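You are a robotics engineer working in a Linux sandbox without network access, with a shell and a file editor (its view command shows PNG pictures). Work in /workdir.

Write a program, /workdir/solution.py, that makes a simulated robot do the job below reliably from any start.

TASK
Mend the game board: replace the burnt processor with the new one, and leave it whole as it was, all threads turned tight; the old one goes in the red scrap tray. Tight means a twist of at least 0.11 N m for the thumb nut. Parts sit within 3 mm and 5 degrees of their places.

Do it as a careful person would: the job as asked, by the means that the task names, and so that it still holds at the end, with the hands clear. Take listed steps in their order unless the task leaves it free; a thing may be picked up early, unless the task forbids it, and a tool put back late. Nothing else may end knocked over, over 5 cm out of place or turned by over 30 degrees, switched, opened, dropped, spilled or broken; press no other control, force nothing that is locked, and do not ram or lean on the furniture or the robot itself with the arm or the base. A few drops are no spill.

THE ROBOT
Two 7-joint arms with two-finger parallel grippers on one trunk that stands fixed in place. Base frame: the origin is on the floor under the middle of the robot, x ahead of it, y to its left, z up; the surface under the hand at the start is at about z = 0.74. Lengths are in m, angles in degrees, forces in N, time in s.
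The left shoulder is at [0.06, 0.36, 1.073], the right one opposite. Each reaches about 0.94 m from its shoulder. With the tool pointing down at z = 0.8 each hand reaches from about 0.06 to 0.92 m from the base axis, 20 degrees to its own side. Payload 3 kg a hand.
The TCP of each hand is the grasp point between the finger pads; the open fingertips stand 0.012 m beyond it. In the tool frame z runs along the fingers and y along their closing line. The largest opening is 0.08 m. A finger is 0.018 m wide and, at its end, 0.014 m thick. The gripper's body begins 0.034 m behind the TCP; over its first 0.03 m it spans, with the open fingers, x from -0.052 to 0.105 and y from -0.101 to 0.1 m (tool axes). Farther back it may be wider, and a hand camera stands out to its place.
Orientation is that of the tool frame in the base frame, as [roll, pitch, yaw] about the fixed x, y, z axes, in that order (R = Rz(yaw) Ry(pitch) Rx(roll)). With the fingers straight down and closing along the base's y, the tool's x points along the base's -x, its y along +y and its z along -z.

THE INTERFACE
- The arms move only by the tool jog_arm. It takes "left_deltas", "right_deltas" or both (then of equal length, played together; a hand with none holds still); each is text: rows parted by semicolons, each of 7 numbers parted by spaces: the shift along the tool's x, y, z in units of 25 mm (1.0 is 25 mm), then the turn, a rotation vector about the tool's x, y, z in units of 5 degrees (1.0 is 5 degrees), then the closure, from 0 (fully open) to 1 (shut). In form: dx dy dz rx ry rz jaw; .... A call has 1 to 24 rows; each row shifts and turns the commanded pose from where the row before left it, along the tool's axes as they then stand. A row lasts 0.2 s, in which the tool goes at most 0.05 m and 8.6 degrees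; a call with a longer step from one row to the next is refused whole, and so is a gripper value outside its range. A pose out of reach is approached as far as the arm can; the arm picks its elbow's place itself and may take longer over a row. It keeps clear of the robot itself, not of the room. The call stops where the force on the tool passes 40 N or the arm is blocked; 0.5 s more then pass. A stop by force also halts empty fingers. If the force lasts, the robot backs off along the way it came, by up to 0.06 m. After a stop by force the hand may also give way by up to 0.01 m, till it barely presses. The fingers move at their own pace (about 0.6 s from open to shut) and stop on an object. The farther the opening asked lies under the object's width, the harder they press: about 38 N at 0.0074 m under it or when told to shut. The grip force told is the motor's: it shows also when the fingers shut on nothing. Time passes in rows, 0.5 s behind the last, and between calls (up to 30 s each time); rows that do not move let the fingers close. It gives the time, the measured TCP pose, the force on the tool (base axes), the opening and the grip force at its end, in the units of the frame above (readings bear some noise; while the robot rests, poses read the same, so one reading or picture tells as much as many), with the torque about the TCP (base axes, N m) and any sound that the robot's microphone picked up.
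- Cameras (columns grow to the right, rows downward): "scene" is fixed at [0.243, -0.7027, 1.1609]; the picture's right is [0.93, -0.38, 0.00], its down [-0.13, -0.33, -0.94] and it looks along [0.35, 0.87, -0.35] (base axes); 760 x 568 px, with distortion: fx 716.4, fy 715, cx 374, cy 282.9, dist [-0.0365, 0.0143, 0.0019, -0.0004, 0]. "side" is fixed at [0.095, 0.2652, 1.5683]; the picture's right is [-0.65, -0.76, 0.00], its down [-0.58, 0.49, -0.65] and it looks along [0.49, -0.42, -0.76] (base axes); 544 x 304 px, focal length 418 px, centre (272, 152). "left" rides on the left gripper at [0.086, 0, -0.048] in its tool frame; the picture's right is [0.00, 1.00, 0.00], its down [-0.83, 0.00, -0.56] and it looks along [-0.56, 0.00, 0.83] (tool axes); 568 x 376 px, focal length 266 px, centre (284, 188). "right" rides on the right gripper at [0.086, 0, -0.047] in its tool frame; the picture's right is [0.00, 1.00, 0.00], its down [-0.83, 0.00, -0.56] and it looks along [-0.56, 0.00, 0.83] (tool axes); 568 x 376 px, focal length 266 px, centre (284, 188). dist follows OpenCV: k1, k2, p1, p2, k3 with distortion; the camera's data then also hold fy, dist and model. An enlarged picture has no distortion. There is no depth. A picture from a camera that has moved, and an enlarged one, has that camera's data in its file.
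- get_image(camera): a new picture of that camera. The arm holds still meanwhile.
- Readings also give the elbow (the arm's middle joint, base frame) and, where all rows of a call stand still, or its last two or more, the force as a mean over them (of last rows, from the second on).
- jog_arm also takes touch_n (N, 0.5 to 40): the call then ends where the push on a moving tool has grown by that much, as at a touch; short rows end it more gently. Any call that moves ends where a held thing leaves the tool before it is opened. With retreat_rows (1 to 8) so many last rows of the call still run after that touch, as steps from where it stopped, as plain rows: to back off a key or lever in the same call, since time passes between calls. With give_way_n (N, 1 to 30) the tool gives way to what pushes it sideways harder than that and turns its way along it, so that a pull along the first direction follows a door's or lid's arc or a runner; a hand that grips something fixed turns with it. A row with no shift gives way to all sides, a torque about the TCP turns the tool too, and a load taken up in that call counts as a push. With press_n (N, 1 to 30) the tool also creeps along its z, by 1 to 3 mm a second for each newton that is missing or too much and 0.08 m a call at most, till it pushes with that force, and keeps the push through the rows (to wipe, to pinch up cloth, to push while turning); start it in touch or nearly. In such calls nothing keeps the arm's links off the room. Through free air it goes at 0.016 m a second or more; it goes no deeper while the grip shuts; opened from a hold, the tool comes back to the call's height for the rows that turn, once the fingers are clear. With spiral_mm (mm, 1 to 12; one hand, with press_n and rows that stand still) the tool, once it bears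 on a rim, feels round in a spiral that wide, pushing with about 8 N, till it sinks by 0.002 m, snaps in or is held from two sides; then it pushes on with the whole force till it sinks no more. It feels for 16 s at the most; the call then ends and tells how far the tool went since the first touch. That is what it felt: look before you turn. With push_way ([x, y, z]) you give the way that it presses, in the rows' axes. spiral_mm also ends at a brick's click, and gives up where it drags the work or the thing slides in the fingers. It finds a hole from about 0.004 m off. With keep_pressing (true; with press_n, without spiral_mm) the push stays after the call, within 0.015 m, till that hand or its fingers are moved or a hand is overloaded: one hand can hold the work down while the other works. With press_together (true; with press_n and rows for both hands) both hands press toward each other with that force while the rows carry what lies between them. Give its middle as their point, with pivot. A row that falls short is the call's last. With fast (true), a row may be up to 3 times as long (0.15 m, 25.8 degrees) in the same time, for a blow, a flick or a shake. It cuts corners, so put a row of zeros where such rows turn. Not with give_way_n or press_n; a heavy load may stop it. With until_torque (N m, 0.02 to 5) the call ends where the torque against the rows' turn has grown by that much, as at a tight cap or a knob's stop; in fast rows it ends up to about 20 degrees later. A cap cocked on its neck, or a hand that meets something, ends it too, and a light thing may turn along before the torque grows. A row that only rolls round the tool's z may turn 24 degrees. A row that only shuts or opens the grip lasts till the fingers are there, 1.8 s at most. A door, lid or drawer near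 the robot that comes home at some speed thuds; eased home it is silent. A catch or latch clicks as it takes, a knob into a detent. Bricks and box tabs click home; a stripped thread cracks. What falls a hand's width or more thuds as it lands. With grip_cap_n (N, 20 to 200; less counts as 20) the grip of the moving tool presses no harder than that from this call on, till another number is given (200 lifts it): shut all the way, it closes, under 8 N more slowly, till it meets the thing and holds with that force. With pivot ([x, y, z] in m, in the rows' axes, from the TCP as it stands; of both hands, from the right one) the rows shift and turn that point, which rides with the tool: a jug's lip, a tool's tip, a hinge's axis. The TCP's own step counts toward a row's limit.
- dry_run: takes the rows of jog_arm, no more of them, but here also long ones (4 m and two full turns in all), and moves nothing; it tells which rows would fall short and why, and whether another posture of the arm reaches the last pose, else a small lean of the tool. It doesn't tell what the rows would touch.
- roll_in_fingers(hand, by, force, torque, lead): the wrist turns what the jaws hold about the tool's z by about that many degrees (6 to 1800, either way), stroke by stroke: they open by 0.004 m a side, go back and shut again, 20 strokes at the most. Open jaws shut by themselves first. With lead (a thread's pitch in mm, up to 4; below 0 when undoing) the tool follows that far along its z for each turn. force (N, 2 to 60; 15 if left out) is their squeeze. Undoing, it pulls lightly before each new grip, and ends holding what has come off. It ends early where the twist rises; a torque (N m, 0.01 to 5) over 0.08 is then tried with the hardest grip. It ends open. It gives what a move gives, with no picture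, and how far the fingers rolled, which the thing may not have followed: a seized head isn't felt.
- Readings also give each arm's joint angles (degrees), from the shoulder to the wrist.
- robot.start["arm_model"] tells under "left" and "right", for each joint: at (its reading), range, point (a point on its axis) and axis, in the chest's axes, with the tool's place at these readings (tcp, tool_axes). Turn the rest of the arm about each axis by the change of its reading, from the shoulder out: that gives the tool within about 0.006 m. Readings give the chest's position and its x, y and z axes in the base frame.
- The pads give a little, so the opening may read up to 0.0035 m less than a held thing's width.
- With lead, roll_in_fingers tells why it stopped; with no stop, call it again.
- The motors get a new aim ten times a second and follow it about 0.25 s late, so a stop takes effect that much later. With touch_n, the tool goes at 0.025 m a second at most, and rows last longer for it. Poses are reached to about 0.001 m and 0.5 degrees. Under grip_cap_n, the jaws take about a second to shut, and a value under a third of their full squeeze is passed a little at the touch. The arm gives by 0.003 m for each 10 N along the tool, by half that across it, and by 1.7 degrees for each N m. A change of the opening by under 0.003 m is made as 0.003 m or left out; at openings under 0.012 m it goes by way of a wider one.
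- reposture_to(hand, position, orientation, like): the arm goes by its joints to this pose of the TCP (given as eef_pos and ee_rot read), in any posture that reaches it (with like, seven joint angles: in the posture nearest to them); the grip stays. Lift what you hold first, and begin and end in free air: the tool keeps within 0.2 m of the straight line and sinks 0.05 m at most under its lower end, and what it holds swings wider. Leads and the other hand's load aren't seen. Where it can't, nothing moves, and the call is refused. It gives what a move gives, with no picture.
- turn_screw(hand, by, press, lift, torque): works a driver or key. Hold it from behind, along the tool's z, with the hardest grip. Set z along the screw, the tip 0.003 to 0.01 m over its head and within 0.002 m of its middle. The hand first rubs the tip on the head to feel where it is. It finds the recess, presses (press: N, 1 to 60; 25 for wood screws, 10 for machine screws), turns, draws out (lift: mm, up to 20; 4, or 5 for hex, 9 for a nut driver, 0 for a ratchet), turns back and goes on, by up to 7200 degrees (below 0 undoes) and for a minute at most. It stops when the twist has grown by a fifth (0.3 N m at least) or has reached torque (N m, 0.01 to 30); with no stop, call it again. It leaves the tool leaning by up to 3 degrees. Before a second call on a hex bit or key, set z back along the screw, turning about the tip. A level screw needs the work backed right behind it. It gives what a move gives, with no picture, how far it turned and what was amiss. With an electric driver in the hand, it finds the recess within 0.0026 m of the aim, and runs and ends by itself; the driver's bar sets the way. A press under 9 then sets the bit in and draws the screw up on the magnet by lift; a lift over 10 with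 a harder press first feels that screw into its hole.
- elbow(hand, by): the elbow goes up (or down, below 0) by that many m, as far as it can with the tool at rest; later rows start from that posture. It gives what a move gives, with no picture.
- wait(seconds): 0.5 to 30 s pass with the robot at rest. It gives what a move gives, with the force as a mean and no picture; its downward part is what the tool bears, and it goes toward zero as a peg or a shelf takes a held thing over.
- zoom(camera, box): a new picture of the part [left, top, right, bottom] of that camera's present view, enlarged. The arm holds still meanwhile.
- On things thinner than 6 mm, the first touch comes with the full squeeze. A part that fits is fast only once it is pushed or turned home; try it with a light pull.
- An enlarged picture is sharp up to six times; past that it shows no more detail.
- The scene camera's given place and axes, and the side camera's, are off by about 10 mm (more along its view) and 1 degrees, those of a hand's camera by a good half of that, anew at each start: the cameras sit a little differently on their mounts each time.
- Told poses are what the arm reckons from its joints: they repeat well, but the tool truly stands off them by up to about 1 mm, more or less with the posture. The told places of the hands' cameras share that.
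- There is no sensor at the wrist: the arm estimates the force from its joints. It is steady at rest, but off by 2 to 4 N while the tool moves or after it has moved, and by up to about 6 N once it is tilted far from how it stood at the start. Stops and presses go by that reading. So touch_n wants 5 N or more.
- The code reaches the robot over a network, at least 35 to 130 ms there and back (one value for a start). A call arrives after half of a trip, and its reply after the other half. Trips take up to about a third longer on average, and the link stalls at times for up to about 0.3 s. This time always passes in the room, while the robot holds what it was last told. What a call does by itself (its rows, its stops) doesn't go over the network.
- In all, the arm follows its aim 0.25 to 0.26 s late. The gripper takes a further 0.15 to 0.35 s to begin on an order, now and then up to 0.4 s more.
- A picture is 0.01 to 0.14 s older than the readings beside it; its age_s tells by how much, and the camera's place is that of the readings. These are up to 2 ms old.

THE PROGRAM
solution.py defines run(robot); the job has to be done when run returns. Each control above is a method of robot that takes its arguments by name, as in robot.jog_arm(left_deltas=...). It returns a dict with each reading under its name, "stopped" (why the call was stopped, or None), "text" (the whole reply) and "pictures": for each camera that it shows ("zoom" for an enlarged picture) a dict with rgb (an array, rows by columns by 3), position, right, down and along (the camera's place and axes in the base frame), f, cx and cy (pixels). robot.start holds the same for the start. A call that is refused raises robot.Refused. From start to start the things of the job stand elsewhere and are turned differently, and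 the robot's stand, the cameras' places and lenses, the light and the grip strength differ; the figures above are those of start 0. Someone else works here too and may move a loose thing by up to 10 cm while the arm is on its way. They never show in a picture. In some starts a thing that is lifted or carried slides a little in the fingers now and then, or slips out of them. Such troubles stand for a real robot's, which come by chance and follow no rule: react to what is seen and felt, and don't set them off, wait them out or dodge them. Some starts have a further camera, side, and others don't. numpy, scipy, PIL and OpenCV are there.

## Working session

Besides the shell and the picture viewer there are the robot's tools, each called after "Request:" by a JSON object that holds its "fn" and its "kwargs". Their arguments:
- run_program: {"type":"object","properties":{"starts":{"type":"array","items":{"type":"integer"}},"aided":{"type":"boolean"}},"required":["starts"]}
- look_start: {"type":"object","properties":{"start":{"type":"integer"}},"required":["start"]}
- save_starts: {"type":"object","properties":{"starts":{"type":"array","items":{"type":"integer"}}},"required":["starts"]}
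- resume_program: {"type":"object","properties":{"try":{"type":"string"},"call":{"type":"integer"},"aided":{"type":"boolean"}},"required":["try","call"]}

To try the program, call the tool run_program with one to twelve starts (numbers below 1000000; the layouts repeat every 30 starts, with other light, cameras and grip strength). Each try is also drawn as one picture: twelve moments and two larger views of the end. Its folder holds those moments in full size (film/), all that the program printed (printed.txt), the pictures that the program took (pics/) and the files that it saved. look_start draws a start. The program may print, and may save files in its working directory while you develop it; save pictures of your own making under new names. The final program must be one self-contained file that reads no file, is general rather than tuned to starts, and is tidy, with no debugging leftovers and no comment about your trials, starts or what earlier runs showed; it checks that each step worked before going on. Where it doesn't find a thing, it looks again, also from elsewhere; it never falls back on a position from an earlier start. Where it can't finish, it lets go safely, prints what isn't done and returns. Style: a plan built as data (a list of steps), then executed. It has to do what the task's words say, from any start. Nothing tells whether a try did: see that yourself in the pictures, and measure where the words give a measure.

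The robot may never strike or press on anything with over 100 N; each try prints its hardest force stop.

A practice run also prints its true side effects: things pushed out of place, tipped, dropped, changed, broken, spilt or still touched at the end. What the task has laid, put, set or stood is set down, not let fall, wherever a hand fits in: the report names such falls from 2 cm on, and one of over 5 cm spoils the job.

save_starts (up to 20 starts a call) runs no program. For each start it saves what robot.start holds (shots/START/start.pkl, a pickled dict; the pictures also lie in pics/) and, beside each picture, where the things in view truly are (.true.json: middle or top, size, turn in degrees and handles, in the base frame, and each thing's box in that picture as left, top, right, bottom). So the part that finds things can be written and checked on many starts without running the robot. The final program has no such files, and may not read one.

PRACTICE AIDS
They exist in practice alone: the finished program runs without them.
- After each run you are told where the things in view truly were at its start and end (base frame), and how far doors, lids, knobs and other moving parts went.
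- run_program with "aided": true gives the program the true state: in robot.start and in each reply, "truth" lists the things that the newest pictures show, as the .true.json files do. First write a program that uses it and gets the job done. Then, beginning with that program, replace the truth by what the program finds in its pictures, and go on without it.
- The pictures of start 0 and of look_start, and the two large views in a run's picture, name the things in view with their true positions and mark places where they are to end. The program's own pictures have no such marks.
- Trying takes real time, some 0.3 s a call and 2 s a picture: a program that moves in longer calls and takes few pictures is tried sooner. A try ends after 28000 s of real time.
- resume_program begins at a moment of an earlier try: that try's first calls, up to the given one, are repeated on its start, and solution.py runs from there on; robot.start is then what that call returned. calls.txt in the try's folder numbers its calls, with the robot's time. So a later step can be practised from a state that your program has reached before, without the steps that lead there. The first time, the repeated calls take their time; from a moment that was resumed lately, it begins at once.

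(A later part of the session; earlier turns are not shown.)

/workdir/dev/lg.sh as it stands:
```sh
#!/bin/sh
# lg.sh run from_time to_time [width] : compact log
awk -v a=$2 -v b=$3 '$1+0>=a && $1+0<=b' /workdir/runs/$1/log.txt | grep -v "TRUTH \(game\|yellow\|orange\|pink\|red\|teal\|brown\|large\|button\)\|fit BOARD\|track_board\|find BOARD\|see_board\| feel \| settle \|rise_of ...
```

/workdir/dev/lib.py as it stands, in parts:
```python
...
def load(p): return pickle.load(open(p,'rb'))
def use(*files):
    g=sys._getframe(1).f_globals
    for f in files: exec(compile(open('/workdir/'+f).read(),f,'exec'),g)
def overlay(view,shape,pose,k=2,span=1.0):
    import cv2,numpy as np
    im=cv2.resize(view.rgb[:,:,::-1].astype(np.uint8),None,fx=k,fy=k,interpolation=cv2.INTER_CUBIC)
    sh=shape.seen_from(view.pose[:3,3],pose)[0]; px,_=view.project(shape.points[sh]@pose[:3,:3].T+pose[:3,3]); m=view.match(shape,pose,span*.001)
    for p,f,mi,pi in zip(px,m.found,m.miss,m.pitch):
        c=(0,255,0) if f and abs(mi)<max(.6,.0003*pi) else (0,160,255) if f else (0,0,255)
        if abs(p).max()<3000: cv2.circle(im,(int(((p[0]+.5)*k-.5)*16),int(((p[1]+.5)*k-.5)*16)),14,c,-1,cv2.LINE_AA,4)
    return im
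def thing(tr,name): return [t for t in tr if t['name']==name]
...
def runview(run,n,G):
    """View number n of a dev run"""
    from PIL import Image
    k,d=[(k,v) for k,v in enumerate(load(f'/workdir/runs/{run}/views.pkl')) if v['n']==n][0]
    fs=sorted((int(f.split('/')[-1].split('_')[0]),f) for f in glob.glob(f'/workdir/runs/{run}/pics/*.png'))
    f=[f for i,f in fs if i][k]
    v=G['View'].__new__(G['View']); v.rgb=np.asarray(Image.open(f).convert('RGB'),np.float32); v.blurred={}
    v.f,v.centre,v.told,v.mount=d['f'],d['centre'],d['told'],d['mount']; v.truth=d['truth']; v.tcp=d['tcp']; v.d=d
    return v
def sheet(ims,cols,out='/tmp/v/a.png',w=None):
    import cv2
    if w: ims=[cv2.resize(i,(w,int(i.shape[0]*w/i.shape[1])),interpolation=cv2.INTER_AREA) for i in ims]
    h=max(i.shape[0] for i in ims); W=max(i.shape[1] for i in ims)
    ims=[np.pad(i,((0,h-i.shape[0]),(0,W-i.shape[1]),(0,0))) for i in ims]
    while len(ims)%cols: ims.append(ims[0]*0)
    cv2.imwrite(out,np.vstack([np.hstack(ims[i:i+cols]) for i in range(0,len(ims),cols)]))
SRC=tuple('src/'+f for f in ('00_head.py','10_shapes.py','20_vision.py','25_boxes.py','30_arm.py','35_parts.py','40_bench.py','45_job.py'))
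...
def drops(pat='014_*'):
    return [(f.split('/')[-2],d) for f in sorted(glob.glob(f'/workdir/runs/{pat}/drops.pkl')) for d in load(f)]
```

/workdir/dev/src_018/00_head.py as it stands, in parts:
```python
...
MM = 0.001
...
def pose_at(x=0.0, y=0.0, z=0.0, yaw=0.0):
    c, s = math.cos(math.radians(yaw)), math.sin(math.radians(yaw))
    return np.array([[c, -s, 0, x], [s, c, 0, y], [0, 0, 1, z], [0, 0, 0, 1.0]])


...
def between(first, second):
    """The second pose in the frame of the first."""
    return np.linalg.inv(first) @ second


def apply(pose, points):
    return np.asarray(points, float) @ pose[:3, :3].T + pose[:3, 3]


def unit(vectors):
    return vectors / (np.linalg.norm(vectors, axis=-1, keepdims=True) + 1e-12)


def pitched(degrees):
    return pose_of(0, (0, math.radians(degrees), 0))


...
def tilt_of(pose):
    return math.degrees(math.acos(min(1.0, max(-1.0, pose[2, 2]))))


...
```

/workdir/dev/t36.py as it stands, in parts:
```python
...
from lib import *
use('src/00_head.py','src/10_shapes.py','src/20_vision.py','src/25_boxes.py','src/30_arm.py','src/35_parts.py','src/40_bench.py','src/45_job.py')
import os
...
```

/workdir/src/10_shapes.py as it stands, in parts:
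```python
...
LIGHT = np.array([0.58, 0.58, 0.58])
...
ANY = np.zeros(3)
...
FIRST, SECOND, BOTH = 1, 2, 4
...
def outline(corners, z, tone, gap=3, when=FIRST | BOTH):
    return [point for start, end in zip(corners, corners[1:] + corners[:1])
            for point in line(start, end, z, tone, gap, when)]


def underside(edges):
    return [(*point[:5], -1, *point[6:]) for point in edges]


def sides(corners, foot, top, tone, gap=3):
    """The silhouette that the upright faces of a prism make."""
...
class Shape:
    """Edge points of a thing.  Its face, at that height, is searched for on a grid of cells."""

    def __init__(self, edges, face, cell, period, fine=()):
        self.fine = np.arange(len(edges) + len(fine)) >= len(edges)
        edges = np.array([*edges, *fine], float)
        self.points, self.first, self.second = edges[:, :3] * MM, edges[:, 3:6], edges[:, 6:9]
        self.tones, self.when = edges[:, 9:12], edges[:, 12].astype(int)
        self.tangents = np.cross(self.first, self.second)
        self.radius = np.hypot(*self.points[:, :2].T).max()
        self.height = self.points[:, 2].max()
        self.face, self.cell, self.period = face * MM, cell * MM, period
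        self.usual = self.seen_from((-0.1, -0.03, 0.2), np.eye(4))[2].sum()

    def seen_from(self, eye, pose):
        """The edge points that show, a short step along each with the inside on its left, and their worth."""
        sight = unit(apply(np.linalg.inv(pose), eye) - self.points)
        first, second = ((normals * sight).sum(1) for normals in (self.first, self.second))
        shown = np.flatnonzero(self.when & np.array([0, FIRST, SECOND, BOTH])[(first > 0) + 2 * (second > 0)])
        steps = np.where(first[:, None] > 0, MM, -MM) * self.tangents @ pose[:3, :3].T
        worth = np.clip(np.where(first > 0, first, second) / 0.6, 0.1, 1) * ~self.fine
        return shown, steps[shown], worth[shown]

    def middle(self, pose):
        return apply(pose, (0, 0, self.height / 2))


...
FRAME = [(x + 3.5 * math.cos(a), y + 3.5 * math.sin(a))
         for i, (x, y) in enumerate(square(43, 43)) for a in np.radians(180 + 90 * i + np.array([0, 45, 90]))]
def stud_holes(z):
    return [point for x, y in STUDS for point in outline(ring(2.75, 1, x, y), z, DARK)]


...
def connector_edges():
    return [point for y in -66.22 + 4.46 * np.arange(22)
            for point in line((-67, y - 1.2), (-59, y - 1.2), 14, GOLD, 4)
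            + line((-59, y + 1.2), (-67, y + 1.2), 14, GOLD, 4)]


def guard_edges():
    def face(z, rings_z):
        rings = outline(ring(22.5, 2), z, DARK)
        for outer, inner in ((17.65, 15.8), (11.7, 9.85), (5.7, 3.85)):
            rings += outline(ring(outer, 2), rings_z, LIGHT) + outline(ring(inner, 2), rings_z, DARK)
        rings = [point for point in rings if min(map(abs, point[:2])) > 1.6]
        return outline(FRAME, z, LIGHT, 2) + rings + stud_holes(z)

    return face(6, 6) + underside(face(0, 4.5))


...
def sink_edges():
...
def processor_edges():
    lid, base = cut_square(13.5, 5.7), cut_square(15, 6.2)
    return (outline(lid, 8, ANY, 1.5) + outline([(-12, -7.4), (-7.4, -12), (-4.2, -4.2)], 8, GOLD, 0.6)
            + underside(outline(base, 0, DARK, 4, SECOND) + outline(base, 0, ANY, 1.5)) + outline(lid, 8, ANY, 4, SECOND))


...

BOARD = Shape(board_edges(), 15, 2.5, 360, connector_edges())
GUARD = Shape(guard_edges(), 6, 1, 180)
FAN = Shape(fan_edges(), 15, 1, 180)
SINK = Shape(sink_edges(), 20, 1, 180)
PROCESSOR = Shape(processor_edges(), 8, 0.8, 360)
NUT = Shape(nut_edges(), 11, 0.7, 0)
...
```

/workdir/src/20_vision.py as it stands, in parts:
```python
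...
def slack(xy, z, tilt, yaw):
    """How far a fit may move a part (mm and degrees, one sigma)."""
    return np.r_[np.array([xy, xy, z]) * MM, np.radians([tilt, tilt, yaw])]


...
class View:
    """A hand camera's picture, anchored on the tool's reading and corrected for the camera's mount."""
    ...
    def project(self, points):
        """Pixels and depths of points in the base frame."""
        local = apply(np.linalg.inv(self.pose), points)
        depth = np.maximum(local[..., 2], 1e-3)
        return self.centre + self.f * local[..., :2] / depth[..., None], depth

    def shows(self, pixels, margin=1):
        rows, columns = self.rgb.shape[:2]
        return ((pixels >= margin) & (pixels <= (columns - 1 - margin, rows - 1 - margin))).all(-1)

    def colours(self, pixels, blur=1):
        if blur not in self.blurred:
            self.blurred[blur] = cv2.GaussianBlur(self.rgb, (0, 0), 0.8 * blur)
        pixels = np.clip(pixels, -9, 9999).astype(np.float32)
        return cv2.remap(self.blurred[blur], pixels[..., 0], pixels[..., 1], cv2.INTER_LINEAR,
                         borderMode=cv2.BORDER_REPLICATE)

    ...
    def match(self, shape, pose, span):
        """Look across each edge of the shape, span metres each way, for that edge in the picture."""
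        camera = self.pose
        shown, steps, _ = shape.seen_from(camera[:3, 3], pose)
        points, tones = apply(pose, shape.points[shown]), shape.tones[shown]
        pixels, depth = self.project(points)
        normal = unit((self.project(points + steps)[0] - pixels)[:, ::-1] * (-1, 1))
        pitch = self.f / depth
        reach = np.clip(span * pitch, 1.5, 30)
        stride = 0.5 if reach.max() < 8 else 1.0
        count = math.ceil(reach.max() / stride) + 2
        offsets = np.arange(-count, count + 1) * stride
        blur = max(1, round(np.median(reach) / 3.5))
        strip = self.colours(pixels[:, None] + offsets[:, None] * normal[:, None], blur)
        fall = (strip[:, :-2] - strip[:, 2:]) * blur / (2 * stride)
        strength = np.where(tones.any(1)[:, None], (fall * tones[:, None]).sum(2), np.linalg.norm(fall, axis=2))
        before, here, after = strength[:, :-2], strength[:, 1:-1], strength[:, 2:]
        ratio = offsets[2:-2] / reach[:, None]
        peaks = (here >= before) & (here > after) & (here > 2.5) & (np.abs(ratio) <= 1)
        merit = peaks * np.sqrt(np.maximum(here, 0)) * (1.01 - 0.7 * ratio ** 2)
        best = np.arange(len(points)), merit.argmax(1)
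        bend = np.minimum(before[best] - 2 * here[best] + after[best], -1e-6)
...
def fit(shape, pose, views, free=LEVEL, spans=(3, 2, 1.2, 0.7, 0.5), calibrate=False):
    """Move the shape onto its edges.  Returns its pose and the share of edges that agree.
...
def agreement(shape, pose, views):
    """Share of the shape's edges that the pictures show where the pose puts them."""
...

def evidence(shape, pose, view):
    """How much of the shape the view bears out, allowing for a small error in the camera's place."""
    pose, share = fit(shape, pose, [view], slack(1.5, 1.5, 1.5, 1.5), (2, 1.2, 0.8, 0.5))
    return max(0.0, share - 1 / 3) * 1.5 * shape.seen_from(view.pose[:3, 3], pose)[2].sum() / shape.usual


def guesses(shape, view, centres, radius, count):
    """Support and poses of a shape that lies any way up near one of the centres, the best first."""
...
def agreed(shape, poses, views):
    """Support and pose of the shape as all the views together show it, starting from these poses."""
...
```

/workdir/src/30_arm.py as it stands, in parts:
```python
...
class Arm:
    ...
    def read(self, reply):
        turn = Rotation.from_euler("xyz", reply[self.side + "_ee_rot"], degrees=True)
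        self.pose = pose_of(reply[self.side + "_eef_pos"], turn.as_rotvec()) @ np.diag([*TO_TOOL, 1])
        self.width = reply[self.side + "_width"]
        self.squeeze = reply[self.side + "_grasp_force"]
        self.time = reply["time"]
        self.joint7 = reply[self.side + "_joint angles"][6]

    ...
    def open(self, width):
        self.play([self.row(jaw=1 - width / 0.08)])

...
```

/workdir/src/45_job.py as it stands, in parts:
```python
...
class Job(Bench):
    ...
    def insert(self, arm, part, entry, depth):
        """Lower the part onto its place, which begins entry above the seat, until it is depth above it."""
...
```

View /tmp/v/a.png

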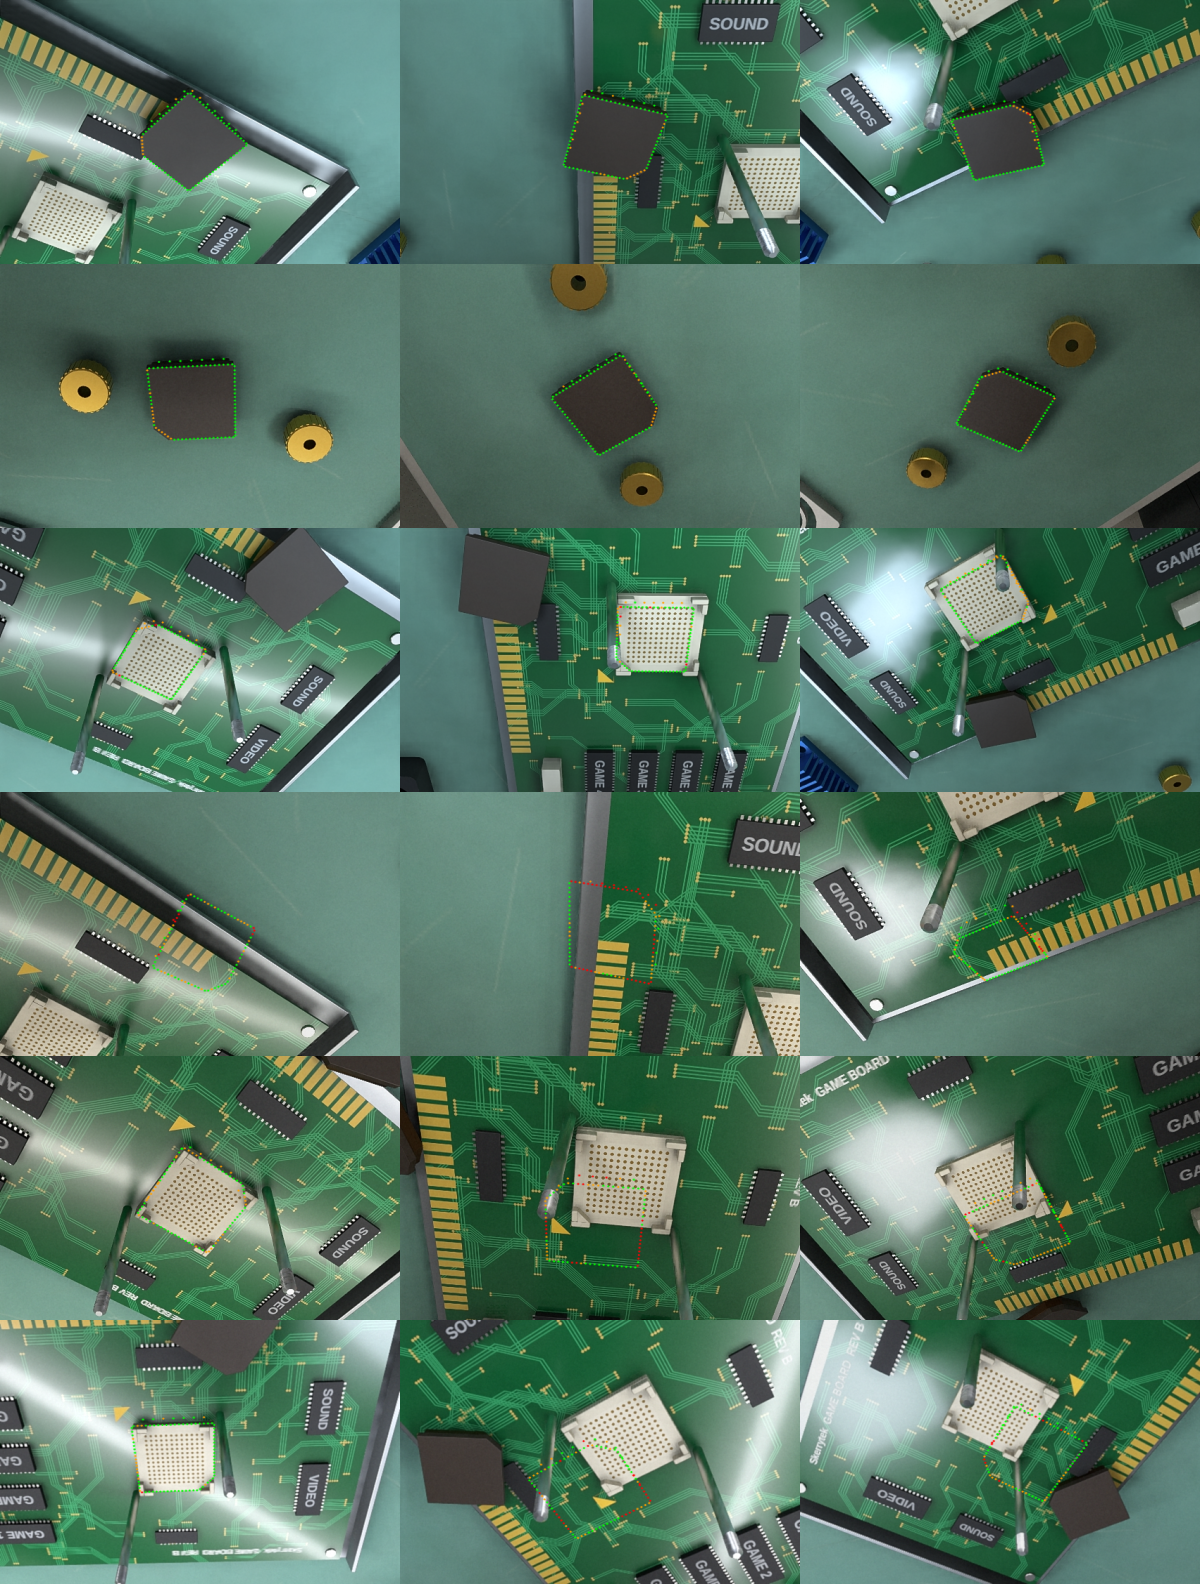

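```bash
cd /workdir; cp -r src dev/src_020; python3 - <<'E'
import re
def sub(f,a,b):
    s=open(f).read(); assert s.count(a)==1,(f,a,s.count(a)); open(f,'w').write(s.replace(a,b))
sub('src/10_shapes.py','''    """Edge points of a thing.  Its face, at that height, is searched for on a grid of cells."""

    def __init__(self, edges, face, cell, period, fine=()):
''','''    """Edge points of a thing.  Its face, at that height, is searched for on a grid of cells.

    It looks the same when turned by the period, and its underside has no pattern within blank of the middle.
    """

    def __init__(self, edges, face, cell, period, blank=0, fine=()):
''')
sub('src/10_shapes.py','''        self.face, self.cell, self.period = face * MM, cell * MM, period
''','''        self.face, self.cell, self.period, self.blank = face * MM, cell * MM, period, blank * MM
''')
sub('src/10_shapes.py','2.5, 360, connector_edges())','2.5, 360, fine=connector_edges())')
sub('src/10_shapes.py','Shape(sink_edges(), 20, 1, 180)','Shape(sink_edges(), 20, 1, 180, blank=14)')
sub('src/10_shapes.py','Shape(processor_edges(), 8, 0.8, 360)','Shape(processor_edges(), 8, 0.8, 360, blank=10)')
sub('src/20_vision.py','''def evidence(shape, pose, view):
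    """How much of the shape the view bears out, allowing for a small error in the camera's place."""
    pose, share = fit(shape, pose, [view], slack(1.5, 1.5, 1.5, 1.5), (2, 1.2, 0.8, 0.5))
    return max(0.0, share - 1 / 3) * 1.5 * shape.seen_from(view.pose[:3, 3], pose)[2].sum() / shape.usual
''','''def blankness(shape, pose, view):
    """Share of the shape's blank underside, if that faces the camera, in which the picture has no pattern."""
    if not shape.blank or unit(between(pose, view.pose)[:3, 3])[2] > -0.4:
        return 1.0
    x, y = np.meshgrid(*[np.linspace(-shape.blank, shape.blank, 15)] * 2)
    pixels, _ = view.project(apply(pose, np.dstack([x, y, 0 * x])))
    return (np.linalg.norm(view.colours(pixels) - view.colours(pixels, 4), axis=2) < 6).mean()


def evidence(shape, pose, view):
    """How much of the shape the view bears out, allowing for a small error in the camera's place."""
    pose, share = fit(shape, pose, [view], slack(1.5, 1.5, 1.5, 1.5), (2, 1.2, 0.8, 0.5))
    shown = shape.seen_from(view.pose[:3, 3], pose)[2].sum() / shape.usual
    return max(0.0, share - 1 / 3) * 1.5 * shown * blankness(shape, pose, view) ** 2
''')
sub('src/20_vision.py','''        stride = 0.5 if reach.max() < 8 else 1.0
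        count = math.ceil(reach.max() / stride) + 2
        offsets = np.arange(-count, count + 1) * stride
        blur = max(1, round(np.median(reach) / 3.5))
''','''        stride = 0.5 if reach.max() < 8 else 1.0
        count = math.ceil(reach.max() / stride) + 2
        offsets = np.arange(-count, count + 1) * stride
        blur = max(1, round(np.median(reach) / 3.5))
''')
E
cat > dev/t48.py <<'E'
import sys; sys.path.insert(0,'/workdir/dev')
from lib import *
use(*SRC)
I=load('dev/insp.pkl')
k,m=int(sys.argv[2]),int(sys.argv[3])
shape=globals()[sys.argv[1]]
for d in [d for d in I if d['shape']==sys.argv[1] and (d['found'][4]>60 or (d['truth'] and d['truth'][1]>60))][k::m]:
    near=d['truth'] and np.linalg.norm(d['truth'][0]-d['middle'])<.018+shape.radius*.3
    vs=[runview(d['run'],n,globals()) for n in d['views']]
    poses=[p for v in vs for _,p in guesses(shape,v,[d['middle']],.012+.2*shape.radius,12)[:3]]
    s,p=agreed(shape,poses,vs)
    print('T' if near else 'F',d['run'],d['t'],'was %.2f now %.2f tilt %.0f'%(d['support'],s,tilt_of(p)),'truth',d['truth'] and d['truth'][1],['%.2f'%blankness(shape,p,v) for v in vs],flush=True)
E
export OMP_NUM_THREADS=1; (time python3 dev/t48.py PROCESSOR 0 2 > /tmp/a0.txt) 2>&1 | grep real & python3 dev/t48.py PROCESSOR 1 2 > /tmp/a1.txt; wait; sort /tmp/a0.txt /tmp/a1.txt
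```

```text
real	1m2.077s
F 020_start11 1096.6 was 0.50 now 0.13 tilt 59 truth 180.0 ['1.00', '1.00', '1.00']
F 020_start16 1083.6 was 0.29 now 0.18 tilt 21 truth 180.0 ['1.00', '1.00', '1.00']
F 020_start16 1133.5 was 0.38 now 0.17 tilt 4 truth 180.0 ['1.00', '1.00', '1.00']
F 020_start16 1180.5 was 0.31 now 0.16 tilt 23 truth 180.0 ['1.00', '1.00', '1.00']
F 020_start16 1228.7 was 0.28 now 0.20 tilt 10 truth 180.0 ['1.00', '1.00', '1.00']
F 020_start16 1281.7 was 0.33 now 0.17 tilt 26 truth 180.0 ['1.00', '1.00', '1.00']
F 020_start16 1333.4 was 0.27 now 0.18 tilt 2 truth 180.0 ['1.00', '1.00', '1.00']
F 020_start16 1362.3 was 0.21 now 0.14 tilt 168 truth 180.0 ['0.60', '0.99', '0.60']
F 020_start16 1396.8 was 0.28 now 0.12 tilt 22 truth 180.0 ['1.00', '1.00', '1.00']
F 020_start16 1440.4 was 0.17 now 0.09 tilt 47 truth 180.0 ['1.00', '1.00', '1.00']
F 020_start16 1468.1 was 0.33 now 0.11 tilt 74 truth 180.0 ['1.00', '1.00', '1.00']
F 020_start16 1518.1 was 0.27 now 0.09 tilt 74 truth 180.0 ['1.00', '1.00', '1.00']
F 020_start16 1568.9 was 0.37 now 0.33 tilt 4 truth 180.0 ['1.00', '1.00', '1.00']
F 020_start16 1614.5 was 0.34 now 0.18 tilt 26 truth 180.0 ['1.00', '1.00', '1.00']
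F 020_start23 1031.1 was 0.31 now 0.15 tilt 15 truth 0.0 ['1.00', '1.00', '1.00']
F 020_start23 982.3 was 0.30 now 0.13 tilt 5 truth 0.0 ['1.00', '1.00', '1.00']
F 020_start8 1030.3 was 0.40 now 0.19 tilt 32 truth 149.0 ['1.00', '1.00', '1.00']
F 020_start8 1077.5 was 0.36 now 0.26 tilt 11 truth 149.0 ['1.00', '1.00', '1.00']
F 020_start8 1127.8 was 0.26 now 0.17 tilt 5 truth 180.0 ['1.00', '1.00', '1.00']
F 020_start8 1156.5 was 0.23 now 0.14 tilt 79 truth 180.0 ['1.00', '1.00', '1.00']
F 020_start8 1197.9 was 0.41 now 0.14 tilt 29 truth 180.0 ['1.00', '1.00', '1.00']
F 020_start8 1240.9 was 0.32 now 0.14 tilt 44 truth 180.0 ['1.00', '1.00', '1.00']
F 020_start8 1289.7 was 0.38 now 0.24 tilt 1 truth 180.0 ['1.00', '1.00', '1.00']
F 020_start8 1327.3 was 0.25 now 0.28 tilt 1 truth 180.0 ['1.00', '1.00', '1.00']
F 020_start8 932.4 was 0.34 now 0.17 tilt 3 truth 149.0 ['1.00', '1.00', '1.00']
F 020_start8 980.8 was 0.36 now 0.14 tilt 5 truth 149.0 ['1.00', '1.00', '1.00']
T 020_start11 1141.8 was 0.55 now 0.55 tilt 180 truth 180.0 ['1.00', '1.00', '1.00']
T 020_start11 1219.1 was 0.57 now 0.57 tilt 180 truth 180.0 ['1.00', '1.00', '1.00']
T 020_start8 1348.4 was 0.63 now 0.63 tilt 179 truth 180.0 ['1.00', '1.00', '1.00']
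T 020_start8 1507.0 was 0.63 now 0.63 tilt 180 truth 180.0 ['1.00', '1.00', '1.00']
```

```bash
cd /workdir; grep -n "INJECT\|TRUTH fan guard" runs/020_start13/log.txt | tail; dev/lg.sh 020_start13 640 760 170 | head -70
```

```text
4:   0.0    0       TRUTH fan guard1 [570, 12, 803] yaw -21 tilt 0
169: 128.5   69     INJECT drop of first nut (542.5 -34.4 840.4 y86.4 t0.1)
380: 281.7  173                 TRUTH fan guard1 [569, 12, 803] yaw -21 tilt 0
417: 304.4  186     INJECT drop of second nut (561.1 38.9 841.3 y-98.7 t0.1)
676: 503.8  327     INJECT drop of second nut (547.1 32.9 843.1 y-8.4 t0.3)
694: 510.5  334               TRUTH fan guard1 [570, 12, 803] yaw -21 tilt 0
952: 692.5  470     INJECT drop of fan guard (507.3 -11.0 839.4 y-20.9 t0.3)
973: 709.5  478               TRUTH fan guard1 [526, -7, 779] yaw -13 tilt 90
 642.1  432  . l n7  -> [434.1, 226.8, 849.8] w28.1 g0 F[-1.6, -2.7, -0.1] j7 -184 
 642.9  433  . l n1  -> [434.2, 226.7, 849.7] w28.1 g0 F[-1.4, -2.7, -0.1] j7 -183 
 642.9  435  guesses NUT view435 [[0.434 0.226 0.746]] 0.0137 12 => [[1.0047 (434.3 225.9 740.0 y3.1 t0.6)] [0.9951 (434.4 225.7 740.0 y1.2 t0.8)] [0.9948 (434.3 225.9 73
 642.9  435  agreed NUT [(434.2 225.8 740.6 y-1.0 t0.8) (434.6 225.6 740.3 y-0.1 t0.7) (434.6 225.7 740.3 y-0. => [0.9969 (434.6 225.6 740.3 y-3.4 t0.4)] cpu1.1
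 642.9  435  inspect => (434.6 225.6 740.3 y-3.4 t0.4)
 642.9  435  located <second nut loose> (434.6 225.6 740.3 y-21.2 t0.4)
 642.9  435  pick left <second nut loose> mat
 642.9  435  plan_grasp left <second nut loose> mat
 642.9  435  choose left <second nut loose> [[1.6048 (434.5 225.7 754.3 y-17.6 t0.4) 0.0280] [2.2048 (434.5 22 => [(434.5 225.7 754.3 y162.4 t0.4) 0.0280] cpu0.0
 642.9  435  plan_grasp => [(434.5 225.7 754.3 y162.4 t0.4) 0.0280]
 647.6  436  . l n1  -> [434.1, 226.8, 839.1] w28.1 g0 F[-2.1, -0.8, 3.0] j7 -184 
 651.8  437  . l n18 {t6} -> [434.5, 226.6, 753.1] w28.1 g0 F[-2.8, -1.0, 1.4] j7 -191 
 652.5  438  . l n1  -> [434.6, 226.6, 753.3] w28.1 g0 F[-2.6, -1.1, 1.3] j7 -191 
 653.3  439  . l n1  -> [434.6, 226.6, 753.3] w28.1 g0 F[-2.7, -1.1, 1.3] j7 -191 
 654.0  440  . l n1  -> [434.2, 225.5, 754.2] w28.1 g0 F[-2.2, -0.3, 1.9] j7 -190 
 654.0  440  settled [-0.27 -0.16 -0.07] yaw 0.21 tilt 0.36
 655.4  441  . l n1 cap -> [434.2, 225.6, 754.1] w16.3 g26 F[-2.3, -0.2, 2.0] j7 -191 
 655.4  441  lift left <second nut loose> (-0.2 0.0 -13.8 y176.4 t0.0)
 659.8  442  . l n19 {t9} -> [434.0, 226.2, 841.7] w16.3 g25 F[-1.8, -0.5, -2.6] j7 -180 
 659.8  442  hold (-0.2 0.0 -13.8 y176.4 t0.0)
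 659.8  442  park left <second nut hand>
 659.8  442  free_spot <second nut hand> 0.0700 => (399.7 11.6 740.0 y-21.1 t0.0) cpu0.0
 659.8  442  set_down left <second nut hand> (399.7 11.6 740.0 y-21.1 t0.0) mat 0.0000
 659.8  442  choose left <second nut hand> [[1.0000 (399.7 11.6 753.8 y-17.5 t0.0) 0.0280] [0.8333 (399.7 11.6 => [(399.7 11.6 753.8 y162.5 t0.0) 0.0280] cpu0.0
 663.2  443  . l n14  -> [399.6, 12.0, 840.1] w16.3 g26 F[-3.5, -1.1, 0.3] j7 -154 
 664.7  444  . l n5  -> [399.4, 12.7, 773.3] w16.3 g26 F[-3.1, -2.3, 0.0] j7 -154 
 667.1  445  . l n8 {t6} -> [399.7, 11.8, 753.4] w16.1 g26 F[-1.9, -1.8, 1.4] j7 -156 STOP stopped in row 8 (left hand): the force on the tool changed by as much as was a
 667.1  445  release left <second nut hand> mat
 668.1  446  . l n1  -> [399.0, 12.1, 753.4] w28.1 g0 F[-1.6, -2.2, 1.1] j7 -156 
 669.2  447  . l n3  -> [399.3, 12.2, 839.0] w28.1 g0 F[-2.6, -0.5, -1.9] j7 -154 
 669.2  447  locate left <second nut mat>
 669.2  447  see_standing left <second nut mat>
 670.0  448  . l n1  -> [399.3, 12.2, 844.9] w28.1 g0 F[-2.8, -1.1, -1.1] j7 -153 
 672.5  449  . l n10  -> [399.8, 12.1, 845.6] w28.1 g0 F[-1.6, -2.3, 2.0] j7 30 
 673.3  450  . l n1  -> [399.8, 12.1, 845.7] w28.1 g0 F[-1.7, -2.3, 1.9] j7 30 
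 673.3  451  TRUTH thumb nut2 [399, 12, 745] yaw 30 tilt 0
 673.3  451  spot left view451 <second nut mat> 0.7400
 673.3  451  find NUT view451 [0.4  0.012] 0.1300 0.7400 => [[(400.0 11.7 740.0 y-0.5 t0.0) 0.7174] [(429.6 91.0 740.0 y-0.4 t0.0) 0.7174]] cpu0.2
 673.3  451  examine left view451 <second nut mat> (400.0 11.7 740.0 y-0.5 t0.0) 
 673.3  452  fit NUT [view452] (400.0 11.7 740.0 y-0.5 t0.0) => (399.6 11.7 740.1 y-1.5 t0.0) 1.00
 673.3  452  examine => (399.6 11.7 740.1 y-1.5 t0.0)
 673.3  452  spot => (399.6 11.7 740.1 y-21.3 t0.0)
 673.3  452  see_standing => True
 673.3  452  located <second nut mat> (399.6 11.7 740.1 y-21.3 t0.0)
 673.3  452 bring fan guard mat
 673.3  452  locate left <fan guard seat>
 673.3  452  see_seated left <fan guard seat>
 674.6  453  . l n2  -> [400.2, 12.2, 874.6] w28.1 g0 F[-0.5, -1.6, -0.4] j7 35 
 676.4  454  . l n6  -> [570.2, 13.3, 874.1] w28.1 g0 F[-3.0, -1.6, 0.2] j7 -2 
 677.1  455  . l n1  -> [570.1, 13.2, 874.4] w28.1 g0 F[-3.1, -1.7, 0.3] j7 -2 
 677.1  456  board (569.5 11.8 740.3 y-21.1 t0.0)
 677.1  456  examine left view456 <fan guard seat> (569.5 11.8 800.3 y-21.1 t0.0) 
 677.1  457  fit GUARD [view457] (569.5 11.8 800.3 y-21.1 t0.0) => (569.6 12.0 800.1 y-21.0 t0.2) 0.96
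 677.1  457  examine => (569.6 12.0 800.1 y-21.0 t0.2)
 677.1  457  see_seated => True
 677.1  457  located <fan guard seat> (569.6 12.0 800.3 y-21.0 t0.0)
 677.1  457  pick left <fan guard seat> mat
 677.1  457  plan_grasp left <fan guard seat> mat
 677.1  457  plan_grasp => [(569.6 12.0 813.6 y-21.0 t0.0) 0.0640]
 679.3  458  . l n2  -> [569.9, 14.0, 842.9] w64.2 g0 F[-1.1, -2.8, 1.7] j7 -3 
 681.2  459  . l n7 {t6} -> [569.5, 12.8, 813.6] w64.2 g0 F[-3.2, -1.0, 1.5] j7 -4 
 682.0  460  . l n1  -> [569.4, 12.8, 812.7] w64.2 g0 F[-2.6, -1.5, 1.2] j7 -4 
 682.7  461  . l n1  -> [569.4, 12.8, 812.7] w64.2 g0 F[-2.5, -1.5, 1.1] j7 -4 
 683.5  462  . l n1  -> [569.5, 12.8, 813.7] w64.2 g0 F[-3.2, -1.8, 0.8] j7 -4 
 684.3  463  . l n1  -> [570.4, 12.4, 813.8] w64.2 g0 F[-3.7, -1.6, 0.8] j7 -4 
 685.0  464  . l n1  -> [568.9, 11.9, 813.5] w64.2 g0 F[-1.9, -2.1, 1.0] j7 -4 
 685.8  465  . l n1  -> [570.4, 12.5, 813.9] w64.2 g0 F[-2.6, -2.2, 1.6] j7 -4 
 686.5  466  . l n1  -> [569.8, 11.2, 813.5] w64.2 g0 F[-3.2, -2.0, 1.2] j7 -4 
 687.3  467  . l n1  -> [569.3, 11.6, 813.3] w64.2 g0 F[-3.2, -1.5, 0.3] j7 -4 
 687.3  467  settled [-0.32 -0.44 -0.3 ] yaw 0.16 tilt 0.32
```

```bash
cd /workdir; cat > dev/t49.py <<'E'
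import sys; sys.path.insert(0,'/workdir/dev')
from lib import *
use(*SRC)
run='020_start13'; c=np.array([.526,-.007,.779])
V=[v for v in load(f'runs/{run}/views.pkl') if 478<v['n']<700 and v['f']>400]
ims=[]
for d in V:
    v=View.__new__(View); v.told,v.mount,v.f,v.centre=d['told'],d['mount'],d['f'],d['centre']; v.rgb=np.zeros((376,568,3))
    px,_=v.project(c)
    if v.shows(px,110):
        v=runview(run,d['n'],globals()); im=v.rgb[:,:,::-1].astype(np.uint8).copy()
        g=guesses(GUARD,v,[c],.032,30)
        print(d['n'],v.pose[:3,3],'%.0f'%v.f,[('%.2f'%s,'t%.0f'%tilt_of(p),'%.0f'%(np.linalg.norm(GUARD.middle(p)-c)*1e3)) for s,p in g[:3]],flush=True)
        cv2.putText(im,str(d['n']),(5,25),0,.8,(0,255,255),2); ims.append(im)
    if len(ims)==9: break
sheet(ims,3,w=480)
E
python3 dev/t49.py
```

```text
483 [ 0.39 -0.03  0.99] 566 [('0.00', 't33', '35'), ('0.00', 't34', '31'), ('0.00', 't23', '31')]
486 [ 0.39 -0.03  0.99] 607 [('0.00', 't36', '30'), ('0.00', 't31', '26'), ('0.00', 't24', '31')]
487 [ 0.39 -0.03  0.99] 591 [('0.00', 't33', '30'), ('0.00', 't20', '31'), ('0.00', 't11', '35')]
489 [ 0.39 -0.03  0.99] 634 [('0.00', 't37', '29'), ('0.00', 't29', '30'), ('0.00', 't41', '11')]
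495 [ 0.39 -0.03  0.99] 661 [('0.00', 't31', '26'), ('0.00', 't46', '23'), ('0.00', 't30', '26')]
505 [ 0.58 -0.11  0.99] 479 [('0.00', 't62', '10'), ('0.00', 't38', '9'), ('0.00', 't7', '8')]
506 [ 0.58 -0.11  0.99] 544 [('0.00', 't61', '9'), ('0.00', 't38', '7'), ('0.00', 't61', '9')]
507 [ 0.58 -0.11  0.99] 455 [('0.00', 't62', '9'), ('0.00', 't34', '10'), ('0.00', 't40', '10')]
508 [ 0.58 -0.11  0.99] 503 [('0.00', 't66', '9'), ('0.00', 't4', '10'), ('0.00', 't37', '9')]
```

View /tmp/v/a.png

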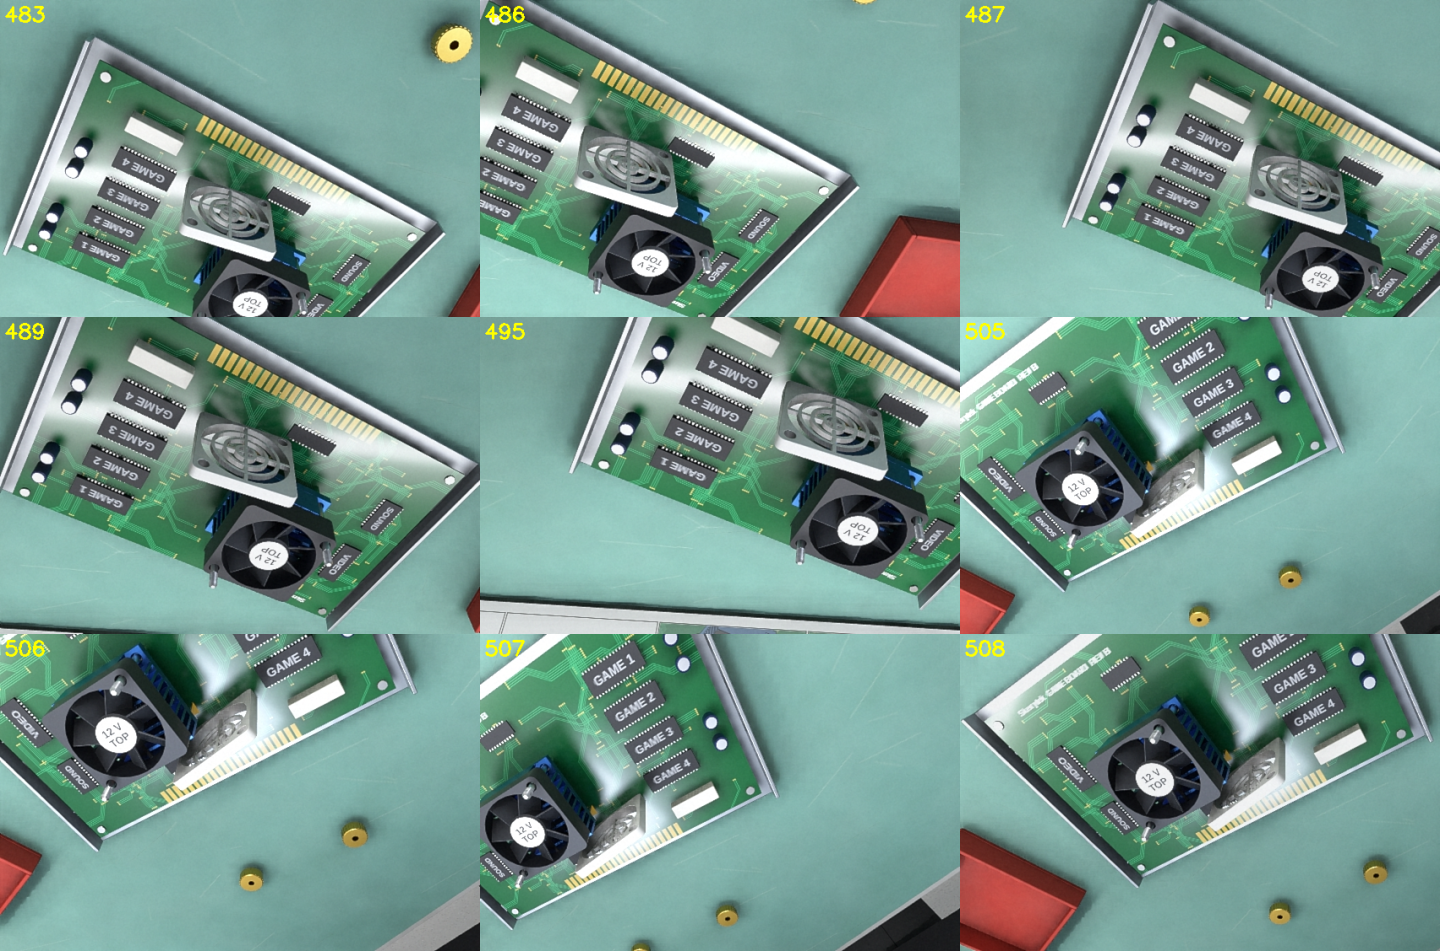

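```bash
cd /workdir; python3 - <<'E'
def sub(f,a,b):
    s=open(f).read(); assert s.count(a)==1,(f,a,s.count(a)); open(f,'w').write(s.replace(a,b))
sub('src/10_shapes.py','''        return outline(FRAME, z, LIGHT, 2) + rings + stud_holes(z)

    return face(6, 6) + underside(face(0, 4.5))
''','''        return outline(FRAME, z, LIGHT, 2, FIRST) + outline(FRAME, z, ANY, 2, BOTH) + rings + stud_holes(z)

    return face(6, 6) + underside(face(0, 4.5)) + sides(FRAME, 0, 6, LIGHT, 1)
''')
E
cat > dev/t50.py <<'E'
import sys; sys.path.insert(0,'/workdir/dev')
from lib import *
use(*SRC)
run='020_start13'; c=np.array([.526,-.007,.779])
V=[v for v in load(f'runs/{run}/views.pkl') if 478<v['n']<560 and v['f']>400]
ims=[]; vs=[]
P0=pose_at(*c,-13)@pitched(90)@pose_at(z=-.003)
cands=[pose_at(*c,y)@pitched(s)@pose_at(z=-.003,yaw=k) for y in (-13,-21,-28) for s in (90,-90) for k in (0,90)]
for n in (483,505,525,526,527):
    try: vs.append(runview(run,n,globals()))
    except IndexError: pass
print([v.pose[:3,3] for v in vs])
s,p=agreed(GUARD,cands,vs[:3]); print(s,GUARD.middle(p)*1e3,tilt_of(p))
for v in vs[:3]:
    print(evidence(GUARD,p,v),agreement(GUARD,p,[v]))
    px,_=v.project(c); x,y=(px*4).astype(int); im=overlay(v,GUARD,p,4); ims.append(im[max(0,y-300):y+300,max(0,x-300):x+300])
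    g=guesses(GUARD,v,[c],.032,30); print([('%.2f'%s,'t%.0f'%tilt_of(q),'%.0f'%(np.linalg.norm(GUARD.middle(q)-c)*1e3)) for s,q in g[:3]])
sheet(ims,3)
E
python3 dev/t50.py
```

```text
[array([ 0.39, -0.03,  0.99]), array([ 0.58, -0.11,  0.99]), array([0.62, 0.04, 0.99]), array([0.62, 0.04, 0.99])]
0.16537291242560467 [526.29  -6.97 779.12] 89.84671220525378
0.2747430106550105 0.5
[('0.18', 't90', '7'), ('0.06', 't94', '10'), ('0.04', 't94', '10')]
0.034774059376557045 0.35033259423503327
[('0.27', 't111', '16'), ('0.23', 't110', '16'), ('0.21', 't111', '21')]
0.18660166724524643 0.5254988913525499
[('0.26', 't111', '9'), ('0.24', 't111', '15'), ('0.23', 't67', '22')]
```

View /tmp/v/a.png

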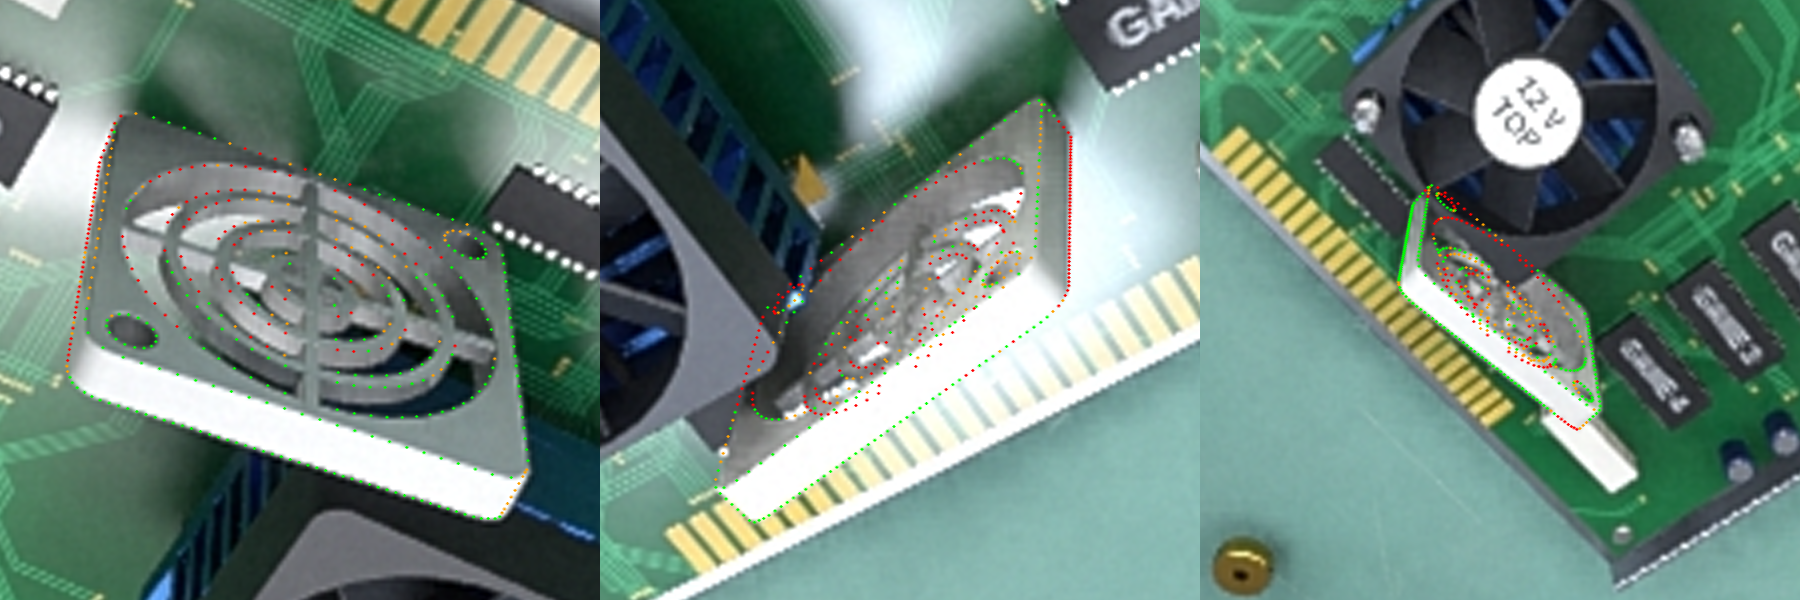

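```bash
cd /workdir; sed -i 's/sides(FRAME, 0, 6, LIGHT, 1)/sides(FRAME, 0, 6, LIGHT, 2)/' src/10_shapes.py; cat > dev/t51.py <<'E'
"""regression over all inspections and drops -> /tmp/reg_k.pkl"""
import sys; sys.path.insert(0,'/workdir/dev')
from lib import *
use(*SRC)
k,m=int(sys.argv[1]),int(sys.argv[2]); only=sys.argv[3].split(',') if len(sys.argv)>3 else None
SH={'nut':'NUT','guard':'GUARD','fan':'FAN','sink':'SINK','processor':'PROCESSOR'}
cases=[dict(run=d['run'],t=d['t'],shape=d['shape'],middle=d['middle'],views=d['views'],truth=d['truth']) for d in load('dev/insp.pkl')]
cases+=[dict(run=r,t=0,shape=SH[d['name'].split()[-1]],middle=np.array(d['t']['centre'])+[.002,-.002,.003],views=[z for w,z in d['views']],truth=(np.array(d['t']['centre']),d['t']['tilt'])) for r,d in drops()]
cases=[c for c in cases if not only or c['shape'] in only]
out=[]
for d in cases[k::m]:
    shape=globals()[d['shape']]
    vs=[runview(d['run'],n,globals()) for n in d['views']]
    poses=[p for v in vs for _,p in guesses(shape,v,[d['middle']],.012+.2*shape.radius,12)[:3]]
    try: s,p=agreed(shape,poses,vs)
    except Exception as e: print('EXC',d['run'],d['t'],repr(e)); continue
    per=[]
    for v in vs:
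        q,share=fit(shape,p,[v],slack(1.5,1.5,1.5,1.5),(2,1.2,.8,.5))
        per.append((share,shape.seen_from(v.pose[:3,3],q)[2].sum()/shape.usual,blankness(shape,q,v)))
    out.append(dict(d,s=s,pose=p,per=np.array(per),err=np.linalg.norm(shape.middle(p)-d['truth'][0]) if d['truth'] else 1))
pickle.dump(out,open('/tmp/reg_%d.pkl'%k,'wb'))
E
export OMP_NUM_THREADS=1; (timeout 570 python3 dev/t51.py 0 2 & timeout 570 python3 dev/t51.py 1 2; wait); ls -la /tmp/reg_*
```

```text
ls: cannot access '/tmp/reg_*': No such file or directory
```

```bash
cd /workdir; export OMP_NUM_THREADS=1; (python3 dev/t51.py 0 2 & python3 dev/t51.py 1 2; wait); ls -la /tmp/reg_*
```

```text
Still running in the background as job /tmp/bash_jobs.1000/f8e3235c40d5 (pid 7573).
```

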